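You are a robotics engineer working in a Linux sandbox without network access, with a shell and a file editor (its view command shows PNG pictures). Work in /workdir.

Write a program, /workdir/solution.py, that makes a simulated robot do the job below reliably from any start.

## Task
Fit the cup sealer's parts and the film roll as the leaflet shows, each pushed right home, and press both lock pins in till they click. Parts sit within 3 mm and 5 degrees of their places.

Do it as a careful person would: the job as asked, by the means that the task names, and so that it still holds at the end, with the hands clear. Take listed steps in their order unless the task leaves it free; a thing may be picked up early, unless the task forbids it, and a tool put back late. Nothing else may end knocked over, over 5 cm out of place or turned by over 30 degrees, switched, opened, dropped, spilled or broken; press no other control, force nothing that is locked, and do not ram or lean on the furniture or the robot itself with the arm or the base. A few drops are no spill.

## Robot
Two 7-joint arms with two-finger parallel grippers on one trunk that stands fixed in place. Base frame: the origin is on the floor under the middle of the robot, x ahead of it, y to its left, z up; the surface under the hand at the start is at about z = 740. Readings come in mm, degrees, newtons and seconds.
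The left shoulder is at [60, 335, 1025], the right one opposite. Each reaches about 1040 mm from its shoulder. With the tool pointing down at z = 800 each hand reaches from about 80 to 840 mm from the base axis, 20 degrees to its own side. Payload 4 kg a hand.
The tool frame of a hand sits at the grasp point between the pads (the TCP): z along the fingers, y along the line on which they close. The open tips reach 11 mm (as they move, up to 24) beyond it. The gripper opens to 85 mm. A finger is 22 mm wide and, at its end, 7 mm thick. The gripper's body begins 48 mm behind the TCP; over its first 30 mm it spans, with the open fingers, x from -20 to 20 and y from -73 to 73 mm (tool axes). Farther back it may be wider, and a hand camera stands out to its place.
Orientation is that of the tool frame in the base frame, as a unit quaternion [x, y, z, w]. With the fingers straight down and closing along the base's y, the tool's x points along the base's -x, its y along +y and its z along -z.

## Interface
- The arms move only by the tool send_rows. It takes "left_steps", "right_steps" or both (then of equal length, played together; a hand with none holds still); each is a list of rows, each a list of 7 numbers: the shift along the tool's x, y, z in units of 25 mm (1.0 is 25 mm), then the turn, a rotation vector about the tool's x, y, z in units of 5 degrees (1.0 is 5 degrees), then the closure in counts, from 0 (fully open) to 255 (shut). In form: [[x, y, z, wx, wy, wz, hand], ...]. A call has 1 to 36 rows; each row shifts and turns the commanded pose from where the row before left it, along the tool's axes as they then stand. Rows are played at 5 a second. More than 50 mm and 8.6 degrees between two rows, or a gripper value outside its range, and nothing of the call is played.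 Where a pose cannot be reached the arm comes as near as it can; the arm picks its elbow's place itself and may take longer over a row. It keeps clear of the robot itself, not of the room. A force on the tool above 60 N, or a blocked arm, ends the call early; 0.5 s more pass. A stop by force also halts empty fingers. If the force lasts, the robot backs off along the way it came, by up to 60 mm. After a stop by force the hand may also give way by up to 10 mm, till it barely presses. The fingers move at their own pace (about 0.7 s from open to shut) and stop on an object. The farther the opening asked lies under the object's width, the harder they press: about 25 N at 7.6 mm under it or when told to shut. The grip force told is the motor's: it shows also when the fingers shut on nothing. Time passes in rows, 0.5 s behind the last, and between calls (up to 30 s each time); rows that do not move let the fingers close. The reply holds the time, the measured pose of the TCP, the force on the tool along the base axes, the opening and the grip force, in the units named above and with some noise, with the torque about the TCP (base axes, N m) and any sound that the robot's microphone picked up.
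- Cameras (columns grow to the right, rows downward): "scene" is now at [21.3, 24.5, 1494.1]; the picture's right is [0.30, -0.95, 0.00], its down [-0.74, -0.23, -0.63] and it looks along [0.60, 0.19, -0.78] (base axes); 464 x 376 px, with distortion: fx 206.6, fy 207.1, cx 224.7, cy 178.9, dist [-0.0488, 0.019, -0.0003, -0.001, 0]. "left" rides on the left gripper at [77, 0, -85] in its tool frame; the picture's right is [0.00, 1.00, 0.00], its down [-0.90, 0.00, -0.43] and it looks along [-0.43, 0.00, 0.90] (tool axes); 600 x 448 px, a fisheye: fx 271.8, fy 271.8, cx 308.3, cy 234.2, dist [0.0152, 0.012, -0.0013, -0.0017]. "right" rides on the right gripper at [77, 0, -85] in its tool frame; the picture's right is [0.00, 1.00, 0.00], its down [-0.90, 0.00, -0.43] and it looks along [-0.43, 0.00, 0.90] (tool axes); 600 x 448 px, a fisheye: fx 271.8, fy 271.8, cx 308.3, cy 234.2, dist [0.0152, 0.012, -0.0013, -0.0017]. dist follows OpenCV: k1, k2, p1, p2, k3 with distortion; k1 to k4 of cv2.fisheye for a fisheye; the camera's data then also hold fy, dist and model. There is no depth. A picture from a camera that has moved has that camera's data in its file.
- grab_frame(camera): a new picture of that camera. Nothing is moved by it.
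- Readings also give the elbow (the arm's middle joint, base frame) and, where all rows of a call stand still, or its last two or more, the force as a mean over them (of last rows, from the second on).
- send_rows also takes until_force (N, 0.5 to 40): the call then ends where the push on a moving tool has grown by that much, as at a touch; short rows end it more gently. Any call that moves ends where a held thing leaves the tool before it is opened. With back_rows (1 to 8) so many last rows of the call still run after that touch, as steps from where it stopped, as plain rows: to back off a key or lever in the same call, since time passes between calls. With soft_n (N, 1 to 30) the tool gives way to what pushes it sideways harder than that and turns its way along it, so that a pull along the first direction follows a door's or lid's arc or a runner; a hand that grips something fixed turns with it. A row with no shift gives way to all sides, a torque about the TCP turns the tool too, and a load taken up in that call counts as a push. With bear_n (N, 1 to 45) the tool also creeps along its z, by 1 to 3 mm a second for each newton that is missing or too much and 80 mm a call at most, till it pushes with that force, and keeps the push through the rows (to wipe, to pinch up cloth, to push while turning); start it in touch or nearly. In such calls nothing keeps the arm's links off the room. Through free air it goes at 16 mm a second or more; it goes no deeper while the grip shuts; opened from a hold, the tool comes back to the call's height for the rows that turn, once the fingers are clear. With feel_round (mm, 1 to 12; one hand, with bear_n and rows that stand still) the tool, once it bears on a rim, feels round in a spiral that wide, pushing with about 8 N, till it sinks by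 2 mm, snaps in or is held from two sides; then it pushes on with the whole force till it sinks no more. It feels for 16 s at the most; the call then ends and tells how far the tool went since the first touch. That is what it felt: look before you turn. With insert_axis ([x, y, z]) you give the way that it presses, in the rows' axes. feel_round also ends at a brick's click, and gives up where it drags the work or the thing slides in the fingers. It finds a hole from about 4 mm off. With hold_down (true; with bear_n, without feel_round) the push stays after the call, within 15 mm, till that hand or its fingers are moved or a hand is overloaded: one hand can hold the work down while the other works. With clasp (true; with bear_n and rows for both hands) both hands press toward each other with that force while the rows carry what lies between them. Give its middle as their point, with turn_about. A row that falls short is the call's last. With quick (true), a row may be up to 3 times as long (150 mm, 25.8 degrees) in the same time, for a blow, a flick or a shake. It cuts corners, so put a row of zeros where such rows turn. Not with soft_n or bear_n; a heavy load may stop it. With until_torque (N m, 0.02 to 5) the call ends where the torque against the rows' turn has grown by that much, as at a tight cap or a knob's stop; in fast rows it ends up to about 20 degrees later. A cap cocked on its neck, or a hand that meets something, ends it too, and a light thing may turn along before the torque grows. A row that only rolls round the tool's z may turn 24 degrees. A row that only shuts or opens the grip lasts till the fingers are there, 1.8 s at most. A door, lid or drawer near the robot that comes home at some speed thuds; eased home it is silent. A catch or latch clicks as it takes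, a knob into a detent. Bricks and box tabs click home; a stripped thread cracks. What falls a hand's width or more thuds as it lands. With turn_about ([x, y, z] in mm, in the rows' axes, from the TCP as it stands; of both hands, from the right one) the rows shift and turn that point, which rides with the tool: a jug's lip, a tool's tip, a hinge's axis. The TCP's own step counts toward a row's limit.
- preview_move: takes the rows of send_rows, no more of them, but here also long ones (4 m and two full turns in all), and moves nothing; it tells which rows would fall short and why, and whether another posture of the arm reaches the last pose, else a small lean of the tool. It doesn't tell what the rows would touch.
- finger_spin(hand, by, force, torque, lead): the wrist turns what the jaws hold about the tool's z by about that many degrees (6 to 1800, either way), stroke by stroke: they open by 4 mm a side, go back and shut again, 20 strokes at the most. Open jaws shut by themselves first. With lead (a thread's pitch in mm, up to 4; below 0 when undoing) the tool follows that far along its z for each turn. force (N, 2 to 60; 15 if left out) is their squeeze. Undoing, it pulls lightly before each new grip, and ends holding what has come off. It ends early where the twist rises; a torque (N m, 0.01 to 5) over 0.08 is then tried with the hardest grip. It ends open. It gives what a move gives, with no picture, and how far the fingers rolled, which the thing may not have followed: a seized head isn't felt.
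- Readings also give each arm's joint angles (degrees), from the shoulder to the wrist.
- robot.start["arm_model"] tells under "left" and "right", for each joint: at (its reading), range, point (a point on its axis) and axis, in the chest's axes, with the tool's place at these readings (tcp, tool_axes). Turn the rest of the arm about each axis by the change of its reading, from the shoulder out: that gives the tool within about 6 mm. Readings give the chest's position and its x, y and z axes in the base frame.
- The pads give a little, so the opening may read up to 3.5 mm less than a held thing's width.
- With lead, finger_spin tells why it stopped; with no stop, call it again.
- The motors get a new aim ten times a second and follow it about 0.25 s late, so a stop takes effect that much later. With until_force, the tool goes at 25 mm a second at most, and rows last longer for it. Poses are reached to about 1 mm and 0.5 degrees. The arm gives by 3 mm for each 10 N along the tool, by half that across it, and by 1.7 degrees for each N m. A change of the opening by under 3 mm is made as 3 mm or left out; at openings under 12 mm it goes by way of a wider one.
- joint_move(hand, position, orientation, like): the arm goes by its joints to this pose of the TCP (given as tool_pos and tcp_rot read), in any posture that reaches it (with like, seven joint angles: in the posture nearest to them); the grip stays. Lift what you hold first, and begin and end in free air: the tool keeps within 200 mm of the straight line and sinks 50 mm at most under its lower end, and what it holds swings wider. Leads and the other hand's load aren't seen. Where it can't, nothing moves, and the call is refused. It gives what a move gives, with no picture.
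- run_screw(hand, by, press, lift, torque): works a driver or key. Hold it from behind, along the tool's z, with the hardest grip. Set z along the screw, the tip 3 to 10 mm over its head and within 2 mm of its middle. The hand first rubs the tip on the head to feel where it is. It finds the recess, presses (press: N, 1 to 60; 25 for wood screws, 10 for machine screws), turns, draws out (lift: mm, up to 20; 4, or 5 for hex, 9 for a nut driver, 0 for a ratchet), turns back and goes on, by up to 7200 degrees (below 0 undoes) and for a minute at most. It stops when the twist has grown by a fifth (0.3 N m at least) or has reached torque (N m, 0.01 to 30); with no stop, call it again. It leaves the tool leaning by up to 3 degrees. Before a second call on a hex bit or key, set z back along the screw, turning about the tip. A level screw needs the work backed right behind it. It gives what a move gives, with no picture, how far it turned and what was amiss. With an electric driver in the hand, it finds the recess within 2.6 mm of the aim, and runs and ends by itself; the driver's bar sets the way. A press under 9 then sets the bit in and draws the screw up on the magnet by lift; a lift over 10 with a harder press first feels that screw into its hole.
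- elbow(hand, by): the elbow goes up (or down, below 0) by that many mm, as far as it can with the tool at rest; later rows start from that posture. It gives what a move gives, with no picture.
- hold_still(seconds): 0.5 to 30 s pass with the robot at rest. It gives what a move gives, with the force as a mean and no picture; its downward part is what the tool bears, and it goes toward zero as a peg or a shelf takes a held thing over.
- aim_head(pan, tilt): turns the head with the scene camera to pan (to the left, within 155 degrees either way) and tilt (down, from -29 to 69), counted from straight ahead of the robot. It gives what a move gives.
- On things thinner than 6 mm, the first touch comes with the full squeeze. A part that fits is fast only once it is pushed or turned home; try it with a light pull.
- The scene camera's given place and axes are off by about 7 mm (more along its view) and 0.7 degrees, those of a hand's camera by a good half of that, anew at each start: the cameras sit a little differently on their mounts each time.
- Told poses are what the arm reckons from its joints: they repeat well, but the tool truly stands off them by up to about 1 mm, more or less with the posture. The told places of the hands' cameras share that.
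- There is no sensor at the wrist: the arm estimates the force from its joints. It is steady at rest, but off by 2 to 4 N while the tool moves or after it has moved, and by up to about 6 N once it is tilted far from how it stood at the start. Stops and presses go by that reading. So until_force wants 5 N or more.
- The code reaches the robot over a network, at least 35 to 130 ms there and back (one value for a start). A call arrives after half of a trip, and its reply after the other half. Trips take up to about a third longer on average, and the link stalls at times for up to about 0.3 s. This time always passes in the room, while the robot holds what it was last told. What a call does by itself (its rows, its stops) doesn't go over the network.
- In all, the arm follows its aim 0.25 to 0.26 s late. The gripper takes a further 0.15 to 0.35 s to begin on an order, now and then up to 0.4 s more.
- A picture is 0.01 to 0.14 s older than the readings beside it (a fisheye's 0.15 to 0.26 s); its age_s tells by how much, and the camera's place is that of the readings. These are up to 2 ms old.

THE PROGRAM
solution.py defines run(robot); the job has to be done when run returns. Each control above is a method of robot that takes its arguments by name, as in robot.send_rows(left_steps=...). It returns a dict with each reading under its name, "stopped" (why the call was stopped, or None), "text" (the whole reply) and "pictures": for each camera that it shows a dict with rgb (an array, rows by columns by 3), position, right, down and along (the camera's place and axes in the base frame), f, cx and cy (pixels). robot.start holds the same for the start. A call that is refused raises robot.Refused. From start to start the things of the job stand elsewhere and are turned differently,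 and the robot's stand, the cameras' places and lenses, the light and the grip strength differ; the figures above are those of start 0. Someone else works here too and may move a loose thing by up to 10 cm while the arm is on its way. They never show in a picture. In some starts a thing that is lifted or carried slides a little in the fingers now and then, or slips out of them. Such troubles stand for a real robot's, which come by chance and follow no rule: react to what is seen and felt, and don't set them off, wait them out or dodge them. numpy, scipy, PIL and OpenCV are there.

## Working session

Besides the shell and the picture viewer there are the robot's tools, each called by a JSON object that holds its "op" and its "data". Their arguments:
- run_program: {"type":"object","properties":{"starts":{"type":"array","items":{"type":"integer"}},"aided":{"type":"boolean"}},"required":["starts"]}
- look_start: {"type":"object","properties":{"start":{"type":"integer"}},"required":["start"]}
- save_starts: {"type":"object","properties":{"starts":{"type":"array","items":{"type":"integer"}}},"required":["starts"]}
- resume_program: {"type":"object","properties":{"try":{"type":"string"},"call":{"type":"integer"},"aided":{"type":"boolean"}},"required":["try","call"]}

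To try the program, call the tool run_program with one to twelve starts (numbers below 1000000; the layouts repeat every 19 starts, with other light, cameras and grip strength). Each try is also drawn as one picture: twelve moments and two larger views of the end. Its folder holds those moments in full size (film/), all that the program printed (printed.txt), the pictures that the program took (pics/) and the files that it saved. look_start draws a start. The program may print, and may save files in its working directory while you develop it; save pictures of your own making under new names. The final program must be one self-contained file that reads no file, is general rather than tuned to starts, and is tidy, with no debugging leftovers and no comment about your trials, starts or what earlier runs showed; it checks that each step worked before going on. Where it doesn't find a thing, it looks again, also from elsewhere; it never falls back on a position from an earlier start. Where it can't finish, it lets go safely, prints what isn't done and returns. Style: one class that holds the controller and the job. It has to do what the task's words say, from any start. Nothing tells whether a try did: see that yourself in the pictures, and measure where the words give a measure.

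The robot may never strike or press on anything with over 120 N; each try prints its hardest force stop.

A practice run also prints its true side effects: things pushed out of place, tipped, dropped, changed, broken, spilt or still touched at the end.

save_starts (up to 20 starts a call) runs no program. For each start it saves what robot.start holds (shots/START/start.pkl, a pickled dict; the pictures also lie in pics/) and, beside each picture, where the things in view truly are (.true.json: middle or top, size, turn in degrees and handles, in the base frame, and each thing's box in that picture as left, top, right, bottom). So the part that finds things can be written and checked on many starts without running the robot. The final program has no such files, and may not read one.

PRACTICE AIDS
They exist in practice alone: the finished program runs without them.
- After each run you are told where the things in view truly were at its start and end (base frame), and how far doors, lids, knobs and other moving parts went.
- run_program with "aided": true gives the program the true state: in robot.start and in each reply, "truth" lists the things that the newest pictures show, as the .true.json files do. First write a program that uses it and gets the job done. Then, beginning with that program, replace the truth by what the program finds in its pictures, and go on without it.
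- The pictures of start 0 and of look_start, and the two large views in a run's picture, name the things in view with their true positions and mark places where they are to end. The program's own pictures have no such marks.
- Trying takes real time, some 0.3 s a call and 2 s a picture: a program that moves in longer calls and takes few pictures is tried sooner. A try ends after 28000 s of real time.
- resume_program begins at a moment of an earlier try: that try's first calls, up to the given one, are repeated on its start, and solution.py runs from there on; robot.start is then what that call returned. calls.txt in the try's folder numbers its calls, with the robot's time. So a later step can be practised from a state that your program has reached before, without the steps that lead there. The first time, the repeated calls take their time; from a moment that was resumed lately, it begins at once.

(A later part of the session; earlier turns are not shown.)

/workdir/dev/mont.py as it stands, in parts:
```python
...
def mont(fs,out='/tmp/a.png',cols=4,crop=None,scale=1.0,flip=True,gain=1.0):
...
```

```bash
cd /workdir; cat dev/e3.py dev/dv.py dev/feas.py dev/mont.py
```

```text
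import json
TABLE=740.
SEALER=[box((-110,110),(-140,140),(0,12)),box((-150,150),(126,140),(138,282)),box((-85,85),(122,140),(0,140)),
 box((-57,57),(3,130),(165,300)),box((-15,15),(-12,5),(225,255)),box((-15,15),(0,120),(300,400)),
 box((-66,66),(-40,130),(0,148)),tube(66,(130,148),at=(0,-90,0))]+[tube(8,(-60,130),axis=1,at=(x,0,240)) for x in(-118,118)]+[tube(4,(-20,130),axis=1,at=(x,0,156)) for x in(-82,82)]
class Dev:
    def __init__(s,robot):
        s.r=robot; s.now=robot.start; st=robot.start
        chest=pose(st['chest position'],np.transpose(st['chest axes']))
        s.arm={h:arm_from(st['arm_model'][h],chest) for h in HANDS}
        s.bodies=[([box((-400,1500),(-1500,1500),(0,TABLE)),box((-200,60),(-90,90),(700,1600))],pose())]
        for t in st['truth']['things'] if isinstance(st['truth'],dict) else st['truth']:
            c=t['centre']; T=pose((c[0],c[1],TABLE))@turn(Z,t['yaw']); w=t['size']
            if t['name']=='cup sealer': s.bodies.append((SEALER,T)); s.S=T
            else: s.bodies.append(([box((-w[0]/2,w[0]/2),(-w[1]/2,w[1]/2),(0,t['foot_top_z'][1]-TABLE))],T))
            if t['name']=='guide roller': rx,ry=c[:2]
        s.bodies.append(([box((0,200),(-230,230),(0,320))],pose((rx+85,ry+630,TABLE))@turn(Y,25)))
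        s.rng=np.random.default_rng(0)
    def q(s,h): return np.array(s.now[h+'_joint angles'],float)
    def tool(s,h): return pose(s.now[h+'_tool_pos'],Rotation.from_quat(s.now[h+'_tcp_rot']).as_matrix())
    def gap(s,h,q):
        P,_,T=joint_frames(s.arm[h],q); o=HANDS[h=='left']
        Po,_,To=joint_frames(s.arm[o],s.q(o)); Po=Po[0]; oth=[]
        for a,b,r in ((Po[0],Po[1],55),(Po[1],Po[3],55),(Po[3],Po[5],50),(Po[5],To[0,:3,3],85)):
            oth.append(([tube(r,(-30,np.linalg.norm(b-a)+30))],aimed(a,b-a,np.array([.3,.8,.1]))))
        return np.minimum(clearance(carry_balls(T,hand_balls(85)),s.bodies+oth),clearance(link_balls(P),s.bodies+oth)-10)
    def seg(s,h,a,b):
        n=int(np.abs(b-a).max()/2)+2; return s.gap(h,np.linspace(a,b,n)).min()>8
    def go(s,h,goals,cost=None):
        i,q=postures(s.arm[h],goals)
        if len(q)==0: print('no ik'); return False
        g=s.gap(h,q); q0=s.q(h)
        c=np.abs(q-q0).sum(1)*0.3-np.minimum(g,30)*3+(0 if cost is None else np.array(cost)[i])-joint_frames(s.arm[h],q)[0][:,3,2]*0.1
        c[g<10]=1e9
        for k in np.argsort(c)[:4]:
            if c[k]>1e8: break
            path=None
            if s.seg(h,q0,q[k]): path=[q[k]]
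            else:
                for t in range(60):
                    m=(q0+q[k])/2+s.rng.normal(size=7)*(8+t/2)
                    if slack(s.arm[h],m)>-3 and s.gap(h,m)[0]>20 and s.seg(h,q0,m) and s.seg(h,m,q[k]): path=[m,q[k]]; break
            if path is None: continue
            for b in path:
                a=s.q(h); n=int(np.abs(b-a).max()/70)+1
                for m in np.linspace(a,b,n+1)[1:]:
                    T=joint_frames(s.arm[h],m)[2][0] if not np.allclose(m,q[k]) else goals[i[k]]
                    t0=s.now['clock']
                    try: s.now=s.r.joint_move(hand=h,position=T[:3,3].tolist(),orientation=Rotation.from_matrix(T[:3,:3]).as_quat().tolist(),like=m.tolist())
                    except s.r.Refused as e: print('REFUSED',e,m.round()); return False
                    print(h,'dt %.1f'%(s.now['clock']-t0),'step %.0f'%(np.abs(b-a).max()/n),'dq',np.round(s.q(h)-m),'err',untwist(inverse(T)@s.tool(h)).round(1),s.now['stopped'] or '')
            return True
        print('no path',g.max()); return False
    def view(s,h,t,dist,az,el,rolls=(0,180,90,-90)):
        t=np.array(t,float); goals=[];cost=[]
        for da in (0,-15,15):
          for de in (0,8,16):
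            al=heading(az+da,-min(el+de,89.9))
            for r in rolls:
              for off in (10,25):
                goals.append(aimed(t-al*dist,al,heading(az+da-90))@turn(Z,r)@turn(X,-off)@inverse(CAMERA_MOUNT)); cost.append(abs(da)*2+de*6+off)
        if s.go(h,goals,cost):
            s.r.hold_still(seconds=0.5); s.r.grab_frame(camera=h); return True
def run(robot):
    d=Dev(robot); S=d.S; yaw=-94+90
    L=lambda *p: carry(S,p)
    park={'left':[aimed((330,480,1100),-Z,heading(a)) for a in (0,45,-45)],'right':[aimed((330,-480,1100),-Z,heading(a)) for a in (0,45,-45)]}
    d.go('right',park['right'])
    for h,sg in (('left',1),('right',-1)):
        for t,dist,az,el in (((0,0,150),420,0,85),((0,0,170),350,-20,45),((0,0,170),330,-60,35),((0,20,150),330,-90,15),((0,0,170),330,-110,50),
              ((-118,-45,240),130,0,89),((-118,-45,240),130,-40,55),((-118,-45,240),140,-90,5),((-100,60,200),200,-20,10),((0,-90,146),190,0,80),((0,-90,10),200,-60,30),((0,-90,10),220,-15,25)):
            d.view(h,L(t[0]*sg,t[1],t[2]),dist,yaw+az*sg,el)
        if h=='left':
            d.view(h,(297,408,765),190,-90,3); d.view(h,(297,408,765),190,-130,3); d.view(h,(485,384,785),200,-90,3); d.view(h,(297,408,770),160,0,89); d.view(h,(402,263,811),250,-120,5)
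            d.view(h,(300,270,765),150,30,20)
            d.view(h,(0,0,900),450,-150,10)
        else:
            d.view(h,(344,-379,757),180,90,3); d.view(h,(300,-243,757),170,120,10); d.view(h,(641,-315,820),220,90,3); d.view(h,(641,-315,893),150,0,89)
            T=d.tool('left')
            for az,el in ((90,0),(45,0),(135,10)): d.view(h,carry(T,(0,0,-90)),300,az,el)
        d.go(h,park[h])
import sys,json,pickle,glob
exec(open('/workdir/dev/p1_geom.py').read()+open('/workdir/dev/p2_vis.py').read())
np.set_printoptions(precision=2,suppress=True,linewidth=170)
BA=pickle.load(open('/workdir/dev/ba1.pkl','rb'))
def own_balls(T,opening=85.2):
    b=hand_balls(opening); b=b[(b[:,0]<30)&(b[:,2]>-100)]+(0,0,0,3); return carry_balls((T@inverse(CAMERA_MOUNT))[None],b)[0]
def lv(f,opening=85.2):
    p=json.load(open(f[:-4]+'.json')); p['rgb']=cv2.imread(f)[:,:,::-1]
    v=view_of(f.split('_')[-1][:-4],p,np.zeros((0,4)))
    return v._replace(balls=own_balls(v.pose,opening)) if v.fisheye else v
def bv(run,n):
    f=[k for k in BA if f'/{run:03d}_start1/pics/{n:03d}_' in k][0]; return lv(f),pose(*BA[f])
def draw(v,eye,solids,T,others=(),s=2,im=None,reach=3):
    if im is None: im=cv2.resize((255*np.clip(v.rgb/255,0,1)**0.7).astype('u1')[:,:,::-1],None,fx=s,fy=s,interpolation=cv2.INTER_CUBIC)
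    P,px,n,t,_=outline(v,eye,solids,T,others); o,c=edge_offsets(v,px,n,t,reach)
    for p,oo,cc in zip(px,o,c): cv2.circle(im,tuple(np.round((p+.5)*s-.5).astype(int).tolist()),1,(0,255,0) if cc>.3 and abs(oo)<1 else (255,0,255) if cc>.3 else (255,160,0),-1)
    return im
def crop(im,v,eye,p,r,s=2):
    c=np.round(project(v,carry(inverse(eye),p))*s).astype(int); im=np.pad(im,((r,r),(r,r),(0,0))); c=np.clip(c,0,np.array(im.shape[1::-1])-2*r); return im[c[1]:c[1]+2*r,c[0]:c[0]+2*r]
def tile(ims,cols,out='/tmp/a.png'):
    rows=[]
    for i in range(0,len(ims),cols):
        r=ims[i:i+cols]; H=max(m.shape[0] for m in r); rows.append(np.hstack([np.pad(m,((0,H-m.shape[0]),(0,4),(0,0))) for m in r]))
    W=max(r.shape[1] for r in rows); cv2.imwrite(out,np.vstack([np.pad(r,((0,4),(0,W-r.shape[1]),(0,0))) for r in rows]))
def fit_dims(build,par,views,T0,free=(1,1,0,0,0,1),reaches=(8,5,3,2,2,2),campose=True,others=(),sig=3):
    names=list(par); x=np.array([par[k] for k in names],float); x0=x.copy(); T=T0.copy(); eyes=[e.copy() for v,e in views]; dc=np.zeros((len(views),6))
    for reach in reaches:
        sol=build(dict(zip(names,x))); rows=[];r=[];w=[]; n=len(x)+6+6*len(views)
        for k,(v,e0) in enumerate(views):
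            e=e0@twist(dc[k]); P,px,nr,t,si=outline(v,e,sol,T,others,3); o,c=edge_offsets(v,px,nr,t,reach)
            if not len(P): continue
            J=np.zeros((len(P),n)); f=lambda e,T,P:((project(v,carry(inverse(e)@T,P))-px)*nr).sum(1)
            mid=np.array([s.middle for s in sol])[si]; hf=np.array([s.half for s in sol])[si]; ax=np.array([-1 if s.axis is None else s.axis for s in sol])[si]; bo=np.array([s.bore for s in sol])[si]
            rad=np.sqrt(np.maximum(((P-mid)**2).sum(1)-np.take_along_axis(P-mid,np.maximum(ax,0)[:,None],1)[:,0]**2,0)); isb=(ax>=0)&(np.abs(rad-bo)<1e-3)&(bo>0)
            for j in range(len(x)):
                s2=build(dict(zip(names,x+0.01*np.eye(len(x))[j]))); m2=np.array([s.middle for s in s2])[si]; h2=np.array([s.half for s in s2])[si]; b2=np.array([s.bore for s in s2])[si]
                sc=h2/hf; 
                for i in np.flatnonzero(isb): a=sc[i,ax[i]]; sc[i]=b2[i]/bo[i]; sc[i,ax[i]]=a
                J[:,j]=f(e,T,m2+(P-mid)*sc)/0.01
            for j in range(6):
                d=twist(0.01*np.eye(6)[j]); J[:,len(x)+j]=f(e,T@d,P)/0.01*free[j]; J[:,len(x)+6+6*k+j]=f(e@d,T,P)/0.01
            rows.append(J); r.append(-o); w.append(c)
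        J=np.vstack(rows); r=np.concatenate(r); w0=np.concatenate(w); sg=np.r_[np.full(len(x),sig),np.full(6,10.),np.tile(np.array([.15,.15,.15,.025,.025,.025])*(1 if campose else 1e-3),len(views))]
        cur=np.r_[x-x0,np.zeros(6),dc.ravel()]; st=np.zeros(n)
        for sc in np.geomspace(reach/2,max(reach/8,.4),8):
            w=w0/(1+((r+J@st)/sc)**2)**2; N=J.T@(J*w[:,None])+np.diag(sg**-2); st=-np.linalg.solve(N,J.T@(w*r)+cur/sg**2)
        x=x+st[:len(x)]; T=T@twist(st[len(x):len(x)+6]); dc+=st[len(x)+6:].reshape(-1,6)
    sd=np.sqrt(np.diag(np.linalg.inv(N)))
    print(' '.join(f'{k}={a:.2f}({b:.2f})' for k,a,b in zip(names,x,sd))); print('pose',untwist(T),'med',np.median(np.abs(r+J@st)[w0>.3]))
    return dict(zip(names,x)),T,[(v,e@twist(d)) for (v,e),d in zip(views,dc)]
import json,pickle,sys,time
exec(''.join(open(f'/workdir/dev/{f}.py').read() for f in ('p1_geom','p2_vis','p3_models')))
np.set_printoptions(precision=1,suppress=True,linewidth=170)
KIND={'cup sealer':'sealer','drip pan':'pan','cup ring':'ring','guide roller':'roller','inner reel disc':'inner disc','sealing film roll':'roll','outer reel disc':'outer disc','take-up spool':'spool','lock pin':'pin'}
def truth(s):
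    seen={}
    for c in ['scene','left','right']:
        for t in json.load(open(f'/workdir/shots/{s}/pics/000_{c}.true.json'))['things']: seen[(t['name'],tuple(t['centre']))]=t
    out=[]
    for t in seen.values():
        if t['name'] not in KIND: continue
        c=t['centre']; T=pose((c[0],c[1],t['foot_top_z'][0]))@turn(Z,t['yaw'])
        if t['tilt']>45: T=pose(c)@turn(Z,t['yaw']-90)@turn(Y,90)@shift(0,0,-22.5)
        out.append((KIND[t['name']],T))
    return out
if __name__=='__main__':
  st=pickle.load(open('/workdir/shots/1/start.pkl','rb')); chest=pose(st['chest position']); arms={h:arm_from(st['arm_model'][h],chest) for h in HANDS}
  for s in range(19):
    tr=truth(s); S=[T for k,T in tr if k=='sealer'][0]; r=[T for k,T in tr if k=='roller']; r=min(r,key=lambda T:T[1,3])
    fixed=[([box((-400,1500),(-1500,1500),(0,740)),tube(30,(700,1600),at=(-70,0,0)),tube(50,(700,1085),at=(60,335,0)),tube(50,(700,1085),at=(60,-335,0))],pose()),(LEAFLET,pose((r[0,3]+89,r[1,3]+672,740))@turn(Y,27)),(SEALER,S)]
    st_=STEPS[5]; line_=f'{s:2d} {S[:2,3]} '
    for h in HANDS:
      for al in (0,15,30,45,60):
        ok=0; best=-99
        G=[shift(0,43,130-15)@turn(Y,sg*al)@turn(X,180)@turn(Z,f)@shift(0,0,-24) for sg in (1,-1) for f in (0,180)]
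        C=np.array([S@st_.home@turn(Z,ph)@g for ph in range(0,360,30) for g in G]); w=S[:3,:3]@st_.way_out
        i,q=postures(arms[h],pose(w*20)@C); m=np.full(len(q),99.)
        for d in np.linspace(20,190,8):
            q,e=follow(arms[h],q,pose(w*d)@C[i],3); P,_,T=joint_frames(arms[h],q); L=link_balls(P)
            m=np.minimum(m,np.where((e<2)&(slack(arms[h],q)>-2),np.minimum(clearance(carry_balls(T,WRIST_BALLS),fixed),clearance(L[:,5:],fixed)),-99))
        line_+=f' {h[0]}{al}:{len(set(i[m>10])):2d}'
    print(line_)
import sys,cv2,numpy as np,glob
def mont(fs,out='/tmp/a.png',cols=4,crop=None,scale=1.0,flip=True,gain=1.0):
    ims=[]
    for f in fs:
        im=cv2.imread(f) if isinstance(f,str) else f
        if flip: im=im[::-1,::-1]
        if crop: im=im[crop[1]:crop[3],crop[0]:crop[2]]
        im=cv2.resize(im,None,fx=scale,fy=scale,interpolation=cv2.INTER_CUBIC if scale>1 else cv2.INTER_AREA)
        if gain!=1: im=(255*np.clip(im/255.,0,1)**(1/gain)).astype('u1')
        im=im.copy()
        if isinstance(f,str): cv2.putText(im,f.split('/')[-1][:-4],(3,14),0,0.5,(0,255,255),1)
        ims.append(im)
    while len(ims)%cols: ims.append(ims[0]*0)
    cv2.imwrite(out,np.vstack([np.hstack(ims[i:i+cols]) for i in range(0,len(ims),cols)]))
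```

```bash
cd /workdir; ls runs runs/*; python -c "
import json,pickle
st=pickle.load(open('shots/1/start.pkl','rb')); print(st.keys()); print(st['text'][:1500]); print(st['pictures']['left'].keys())
print(json.dumps(json.load(open('shots/1/pics/000_scene.true.json')))[:2500])
"; cat runs/005*/calls.txt | head -20
```

```text
runs:
002_start1
003_start1
004_start1
005_start1

runs/002_start1:
pics

runs/003_start1:
calls.txt
film
film.png
pics
printed.txt
solution.py

runs/004_start1:
calls.txt
film
film.png
pics
printed.txt
solution.py

runs/005_start1:
calls.txt
film
film.png
pics
printed.txt
solution.py
dict_keys(['stopped', 'text', 'clock', 'left_tool_pos', 'left_tcp_rot', 'left_contact_force', 'left_torque', 'left_opening', 'left_grasp_force', 'left_joint angles', 'left_elbow', 'right_tool_pos', 'right_tcp_rot', 'right_contact_force', 'right_torque', 'right_opening', 'right_grasp_force', 'right_joint angles', 'right_elbow', 'chest position', 'chest axes', 'head pan, tilt', 'pictures', 'arm_model'])
clock: 0.0
left_tool_pos: [362.8, 97.7, 1182.2]
left_tcp_rot: [-0.001, 1.0, 0.0, 0.0]
left_contact_force: [0.0, 0.0, 0.0]
left_torque: [0.0, 0.0, 0.0]
left_opening: 85.2
left_grasp_force: 0.0
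left_joint angles: [33.3, 10.0, -5.2, 70.4, 0.9, 99.6, 141.7]
left_elbow: [123.9, 294.9, 1439.1]
right_tool_pos: [393.4, -238.4, 1141.7]
right_tcp_rot: [0.0, 1.0, 0.0, 0.0]
right_contact_force: [0.0, 0.0, 0.0]
right_torque: [0.0, 0.0, 0.0]
right_opening: 85.2
right_grasp_force: 0.0
right_joint angles: [-42.7, 14.8, -75.1, 83.0, 14.4, 93.0, 148.8]
right_elbow: [127.9, -406.0, 1433.0]
chest position: [0.2, -0.2, 1024.7]
chest axes: [[1.0, 0.0, 0.0], [0.0, 1.0, 0.0], [0.0, 0.0, 1.0]]
head pan, tilt: [5.9, 49.4]
dict_keys(['position', 'right', 'down', 'along', 'f', 'cx', 'cy', 'fy', 'dist', 'model', 'age_s', 'rgb'])
{"time_s": 0.0, "things": [{"name": "cup sealer", "centre": [477.0, -2.0, 938.0], "size": [300.0, 280.0, 397.0], "yaw": -94.0, "tilt": 0, "foot_top_z": [740.0, 1137.0], "box": [201, 137, 289, 253]}, {"name": "drip pan", "centre": [348.0, -243.0, 755.0], "size": [112.0, 148.0, 18.0], "yaw": -90.0, "tilt": 0, "foot_top_z": [746.0, 764.0], "box": [284, 230, 319, 272]}, {"name": "cup ring", "centre": [344.0, -379.0, 757.0], "size": [116.0, 116.0, 22.0], "yaw": -79.0, "tilt": 0, "foot_top_z": [746.0, 768.0], "box": [322, 239, 357, 272]}, {"name": "guide roller", "centre": [516.0, -220.0, 813.0], "size": [18.0, 17.0, 135.0], "yaw": -90.0, "tilt": 0, "foot_top_z": [746.0, 881.0], "box": [287, 191, 301, 214]}, {"name": "guide roller", "centre": [516.0, -285.0, 813.0], "size": [18.0, 17.0, 135.0], "yaw": -90.0, "tilt": 0, "foot_top_z": [746.0, 881.0], "box": [303, 193, 318, 216]}, {"name": "inner reel disc", "centre": [485.0, 384.0, 783.0], "size": [116.0, 116.0, 75.0], "yaw": -89.0, "tilt": 0, "foot_top_z": [746.0, 821.0], "box": [135, 191, 160, 218]}, {"name": "sealing film roll", "centre": [402.0, 263.0, 811.0], "size": [96.0, 96.0, 130.0], "yaw": -89.0, "tilt": 0, "foot_top_z":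 [746.0, 876.0], "box": [150, 197, 183, 238]}, {"name": "outer reel disc", "centre": [297.0, 408.0, 767.0], "size": [116.0, 116.0, 43.0], "yaw": 118.0, "tilt": 0, "foot_top_z": [746.0, 789.0], "box": [106, 229, 140, 260]}, {"name": "take-up spool", "centre": [641.0, -315.0, 816.0], "size": [80.0, 80.0, 153.0], "yaw": 75.0, "tilt": 0, "foot_top_z": [740.0, 893.0], "box": [299, 167, 322, 199]}, {"name": "lock pin", "centre": [328.0, 276.0, 768.0], "size": [16.0, 16.0, 45.0], "yaw": 172.0, "tilt": 0, "foot_top_z": [746.0, 791.0], "box": [158, 237, 163, 243]}, {"name": "lock pin", "centre": [260.0, 257.0, 754.0], "size": [16.0, 16.0, 45.0], "yaw": 97.0, "tilt": 90, "foot_top_z": [743.0, 765.0], "box": [160, 254, 165, 267]}, {"name": "right sealer tray", "centre": [416.0, -305.0, 758.0], "size": [250.0, 310.0, 36.0], "yaw": -90.0, "tilt": 0, "foot_top_z": [740.0, 776.0], "box": [278, 201, 359, 282]}]}
1 2.9 s joint_move
2 5.8 s joint_move
3 8.7 s joint_move
4 11.4 s joint_move
5 12.5 s hold_still
6 12.6 s grab_frame
7 16.3 s joint_move
8 19.1 s joint_move
9 20.2 s hold_still
10 20.3 s grab_frame
11 24.0 s joint_move
12 26.9 s joint_move
13 28.1 s hold_still
14 28.2 s grab_frame
15 31.3 s joint_move
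16 34.1 s joint_move
17 35.2 s hold_still
18 35.3 s grab_frame
19 38.2 s joint_move
20 39.3 s hold_still
```

View /workdir/start0/pics/000_scene.png

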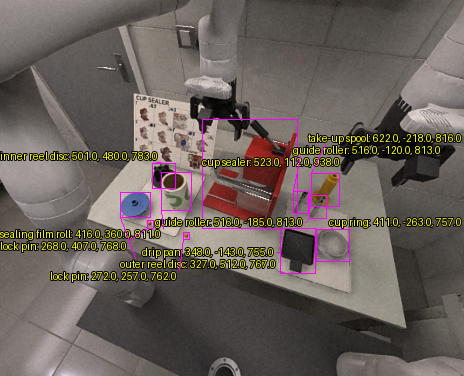

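```bash
cd /workdir; ls runs/003_start1/pics | grep png | tr '\n' ' '; ls runs/004_start1/pics | grep png| tr '\n' ' '; cat dev/rect.py; python - <<'E'
import sys,glob; sys.path.insert(0,'dev')
from mont import mont
mont(sorted(glob.glob('runs/003_start1/pics/*.png'))[3:19] if 0 else [f for f in sorted(glob.glob('runs/003_start1/pics/*.png')) if 'scene' not in f],cols=4,scale=0.6,flip=False)
E
```

```text
000_left.png 000_right.png 000_scene.png 003_left.png 007_left.png 010_left.png 014_left.png 017_left.png 021_left.png 024_left.png 028_left.png 031_left.png 035_left.png 038_left.png 042_left.png 048_left.png 052_left.png 055_left.png 059_left.png 065_right.png 069_right.png 072_right.png 000_left.png 000_right.png 000_scene.png 005_left.png 008_left.png 012_left.png 016_left.png 020_left.png 023_left.png 028_left.png 032_left.png 035_left.png 040_left.png 044_left.png 047_left.png 054_right.png 057_right.png 061_right.png 064_right.png 069_right.png 074_right.png 078_right.png 083_right.png 086_right.png 091_right.png 095_right.png 098_right.png 102_right.png from base import *
from p1_geom import *
import glob
np.set_printoptions(precision=2,suppress=True,linewidth=170)
BA=pickle.load(open('/workdir/dev/ba1.pkl','rb'))
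def bc(run,n):
    f=[k for k in BA if f'/{run:03d}_start1/pics/{n:03d}_' in k][0]; c=loadcam(f); c.p,c.R=BA[f]; return c
S1=pose((477,-2,740))@turn(Z,-94)
def rect(c,T,ax,val,ur,vr,s=3,grid=10,gain=1.4):
    # plane normal axis ax at val; u,v = the other two axes in order
    a,b=[i for i in range(3) if i!=ax]
    u=np.arange(ur[0],ur[1],1/s); v=np.arange(vr[1],vr[0],-1/s); U,V=np.meshgrid(u,v); P=np.zeros(U.shape+(3,)); P[...,a]=U;P[...,b]=V;P[...,ax]=val
    uv=c.proj(carry(T,P)).astype('f4'); im=cv2.remap(c.rgb,uv[...,0],uv[...,1],cv2.INTER_CUBIC)[:,:,::-1]
    im=np.ascontiguousarray((255*(im/255.)**(1/gain)).astype('u1'))
    for x in range(int(np.ceil(ur[0]/grid))*grid,int(ur[1]),grid):
        for y in range(int(np.ceil(vr[0]/grid))*grid,int(vr[1]),grid): cv2.circle(im,(round((x-ur[0])*s),round((vr[1]-y)*s)),1,(0,255,0) if x and y else (0,255,255),-1)
        if x%(2*grid)==0: cv2.putText(im,str(x),(round((x-ur[0])*s)-10,im.shape[0]-3),0,0.38,(255,255,0),1)
    for y in range(int(np.ceil(vr[0]/grid))*grid,int(vr[1]),grid):
        if y%(2*grid)==0: cv2.putText(im,str(y),(0,round((vr[1]-y)*s)+4),0,0.38,(255,255,0),1)
    return im
def tile(ims,cols,out='/tmp/a.png'):
    rows=[]
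    for i in range(0,len(ims),cols):
        r=ims[i:i+cols]; H=max(m.shape[0] for m in r); rows.append(np.hstack([np.pad(m,((0,H-m.shape[0]),(0,4),(0,0))) for m in r]))
    W=max(r.shape[1] for r in rows); cv2.imwrite(out,np.vstack([np.pad(r,((0,4),(0,W-r.shape[1]),(0,0))) for r in rows]))
```

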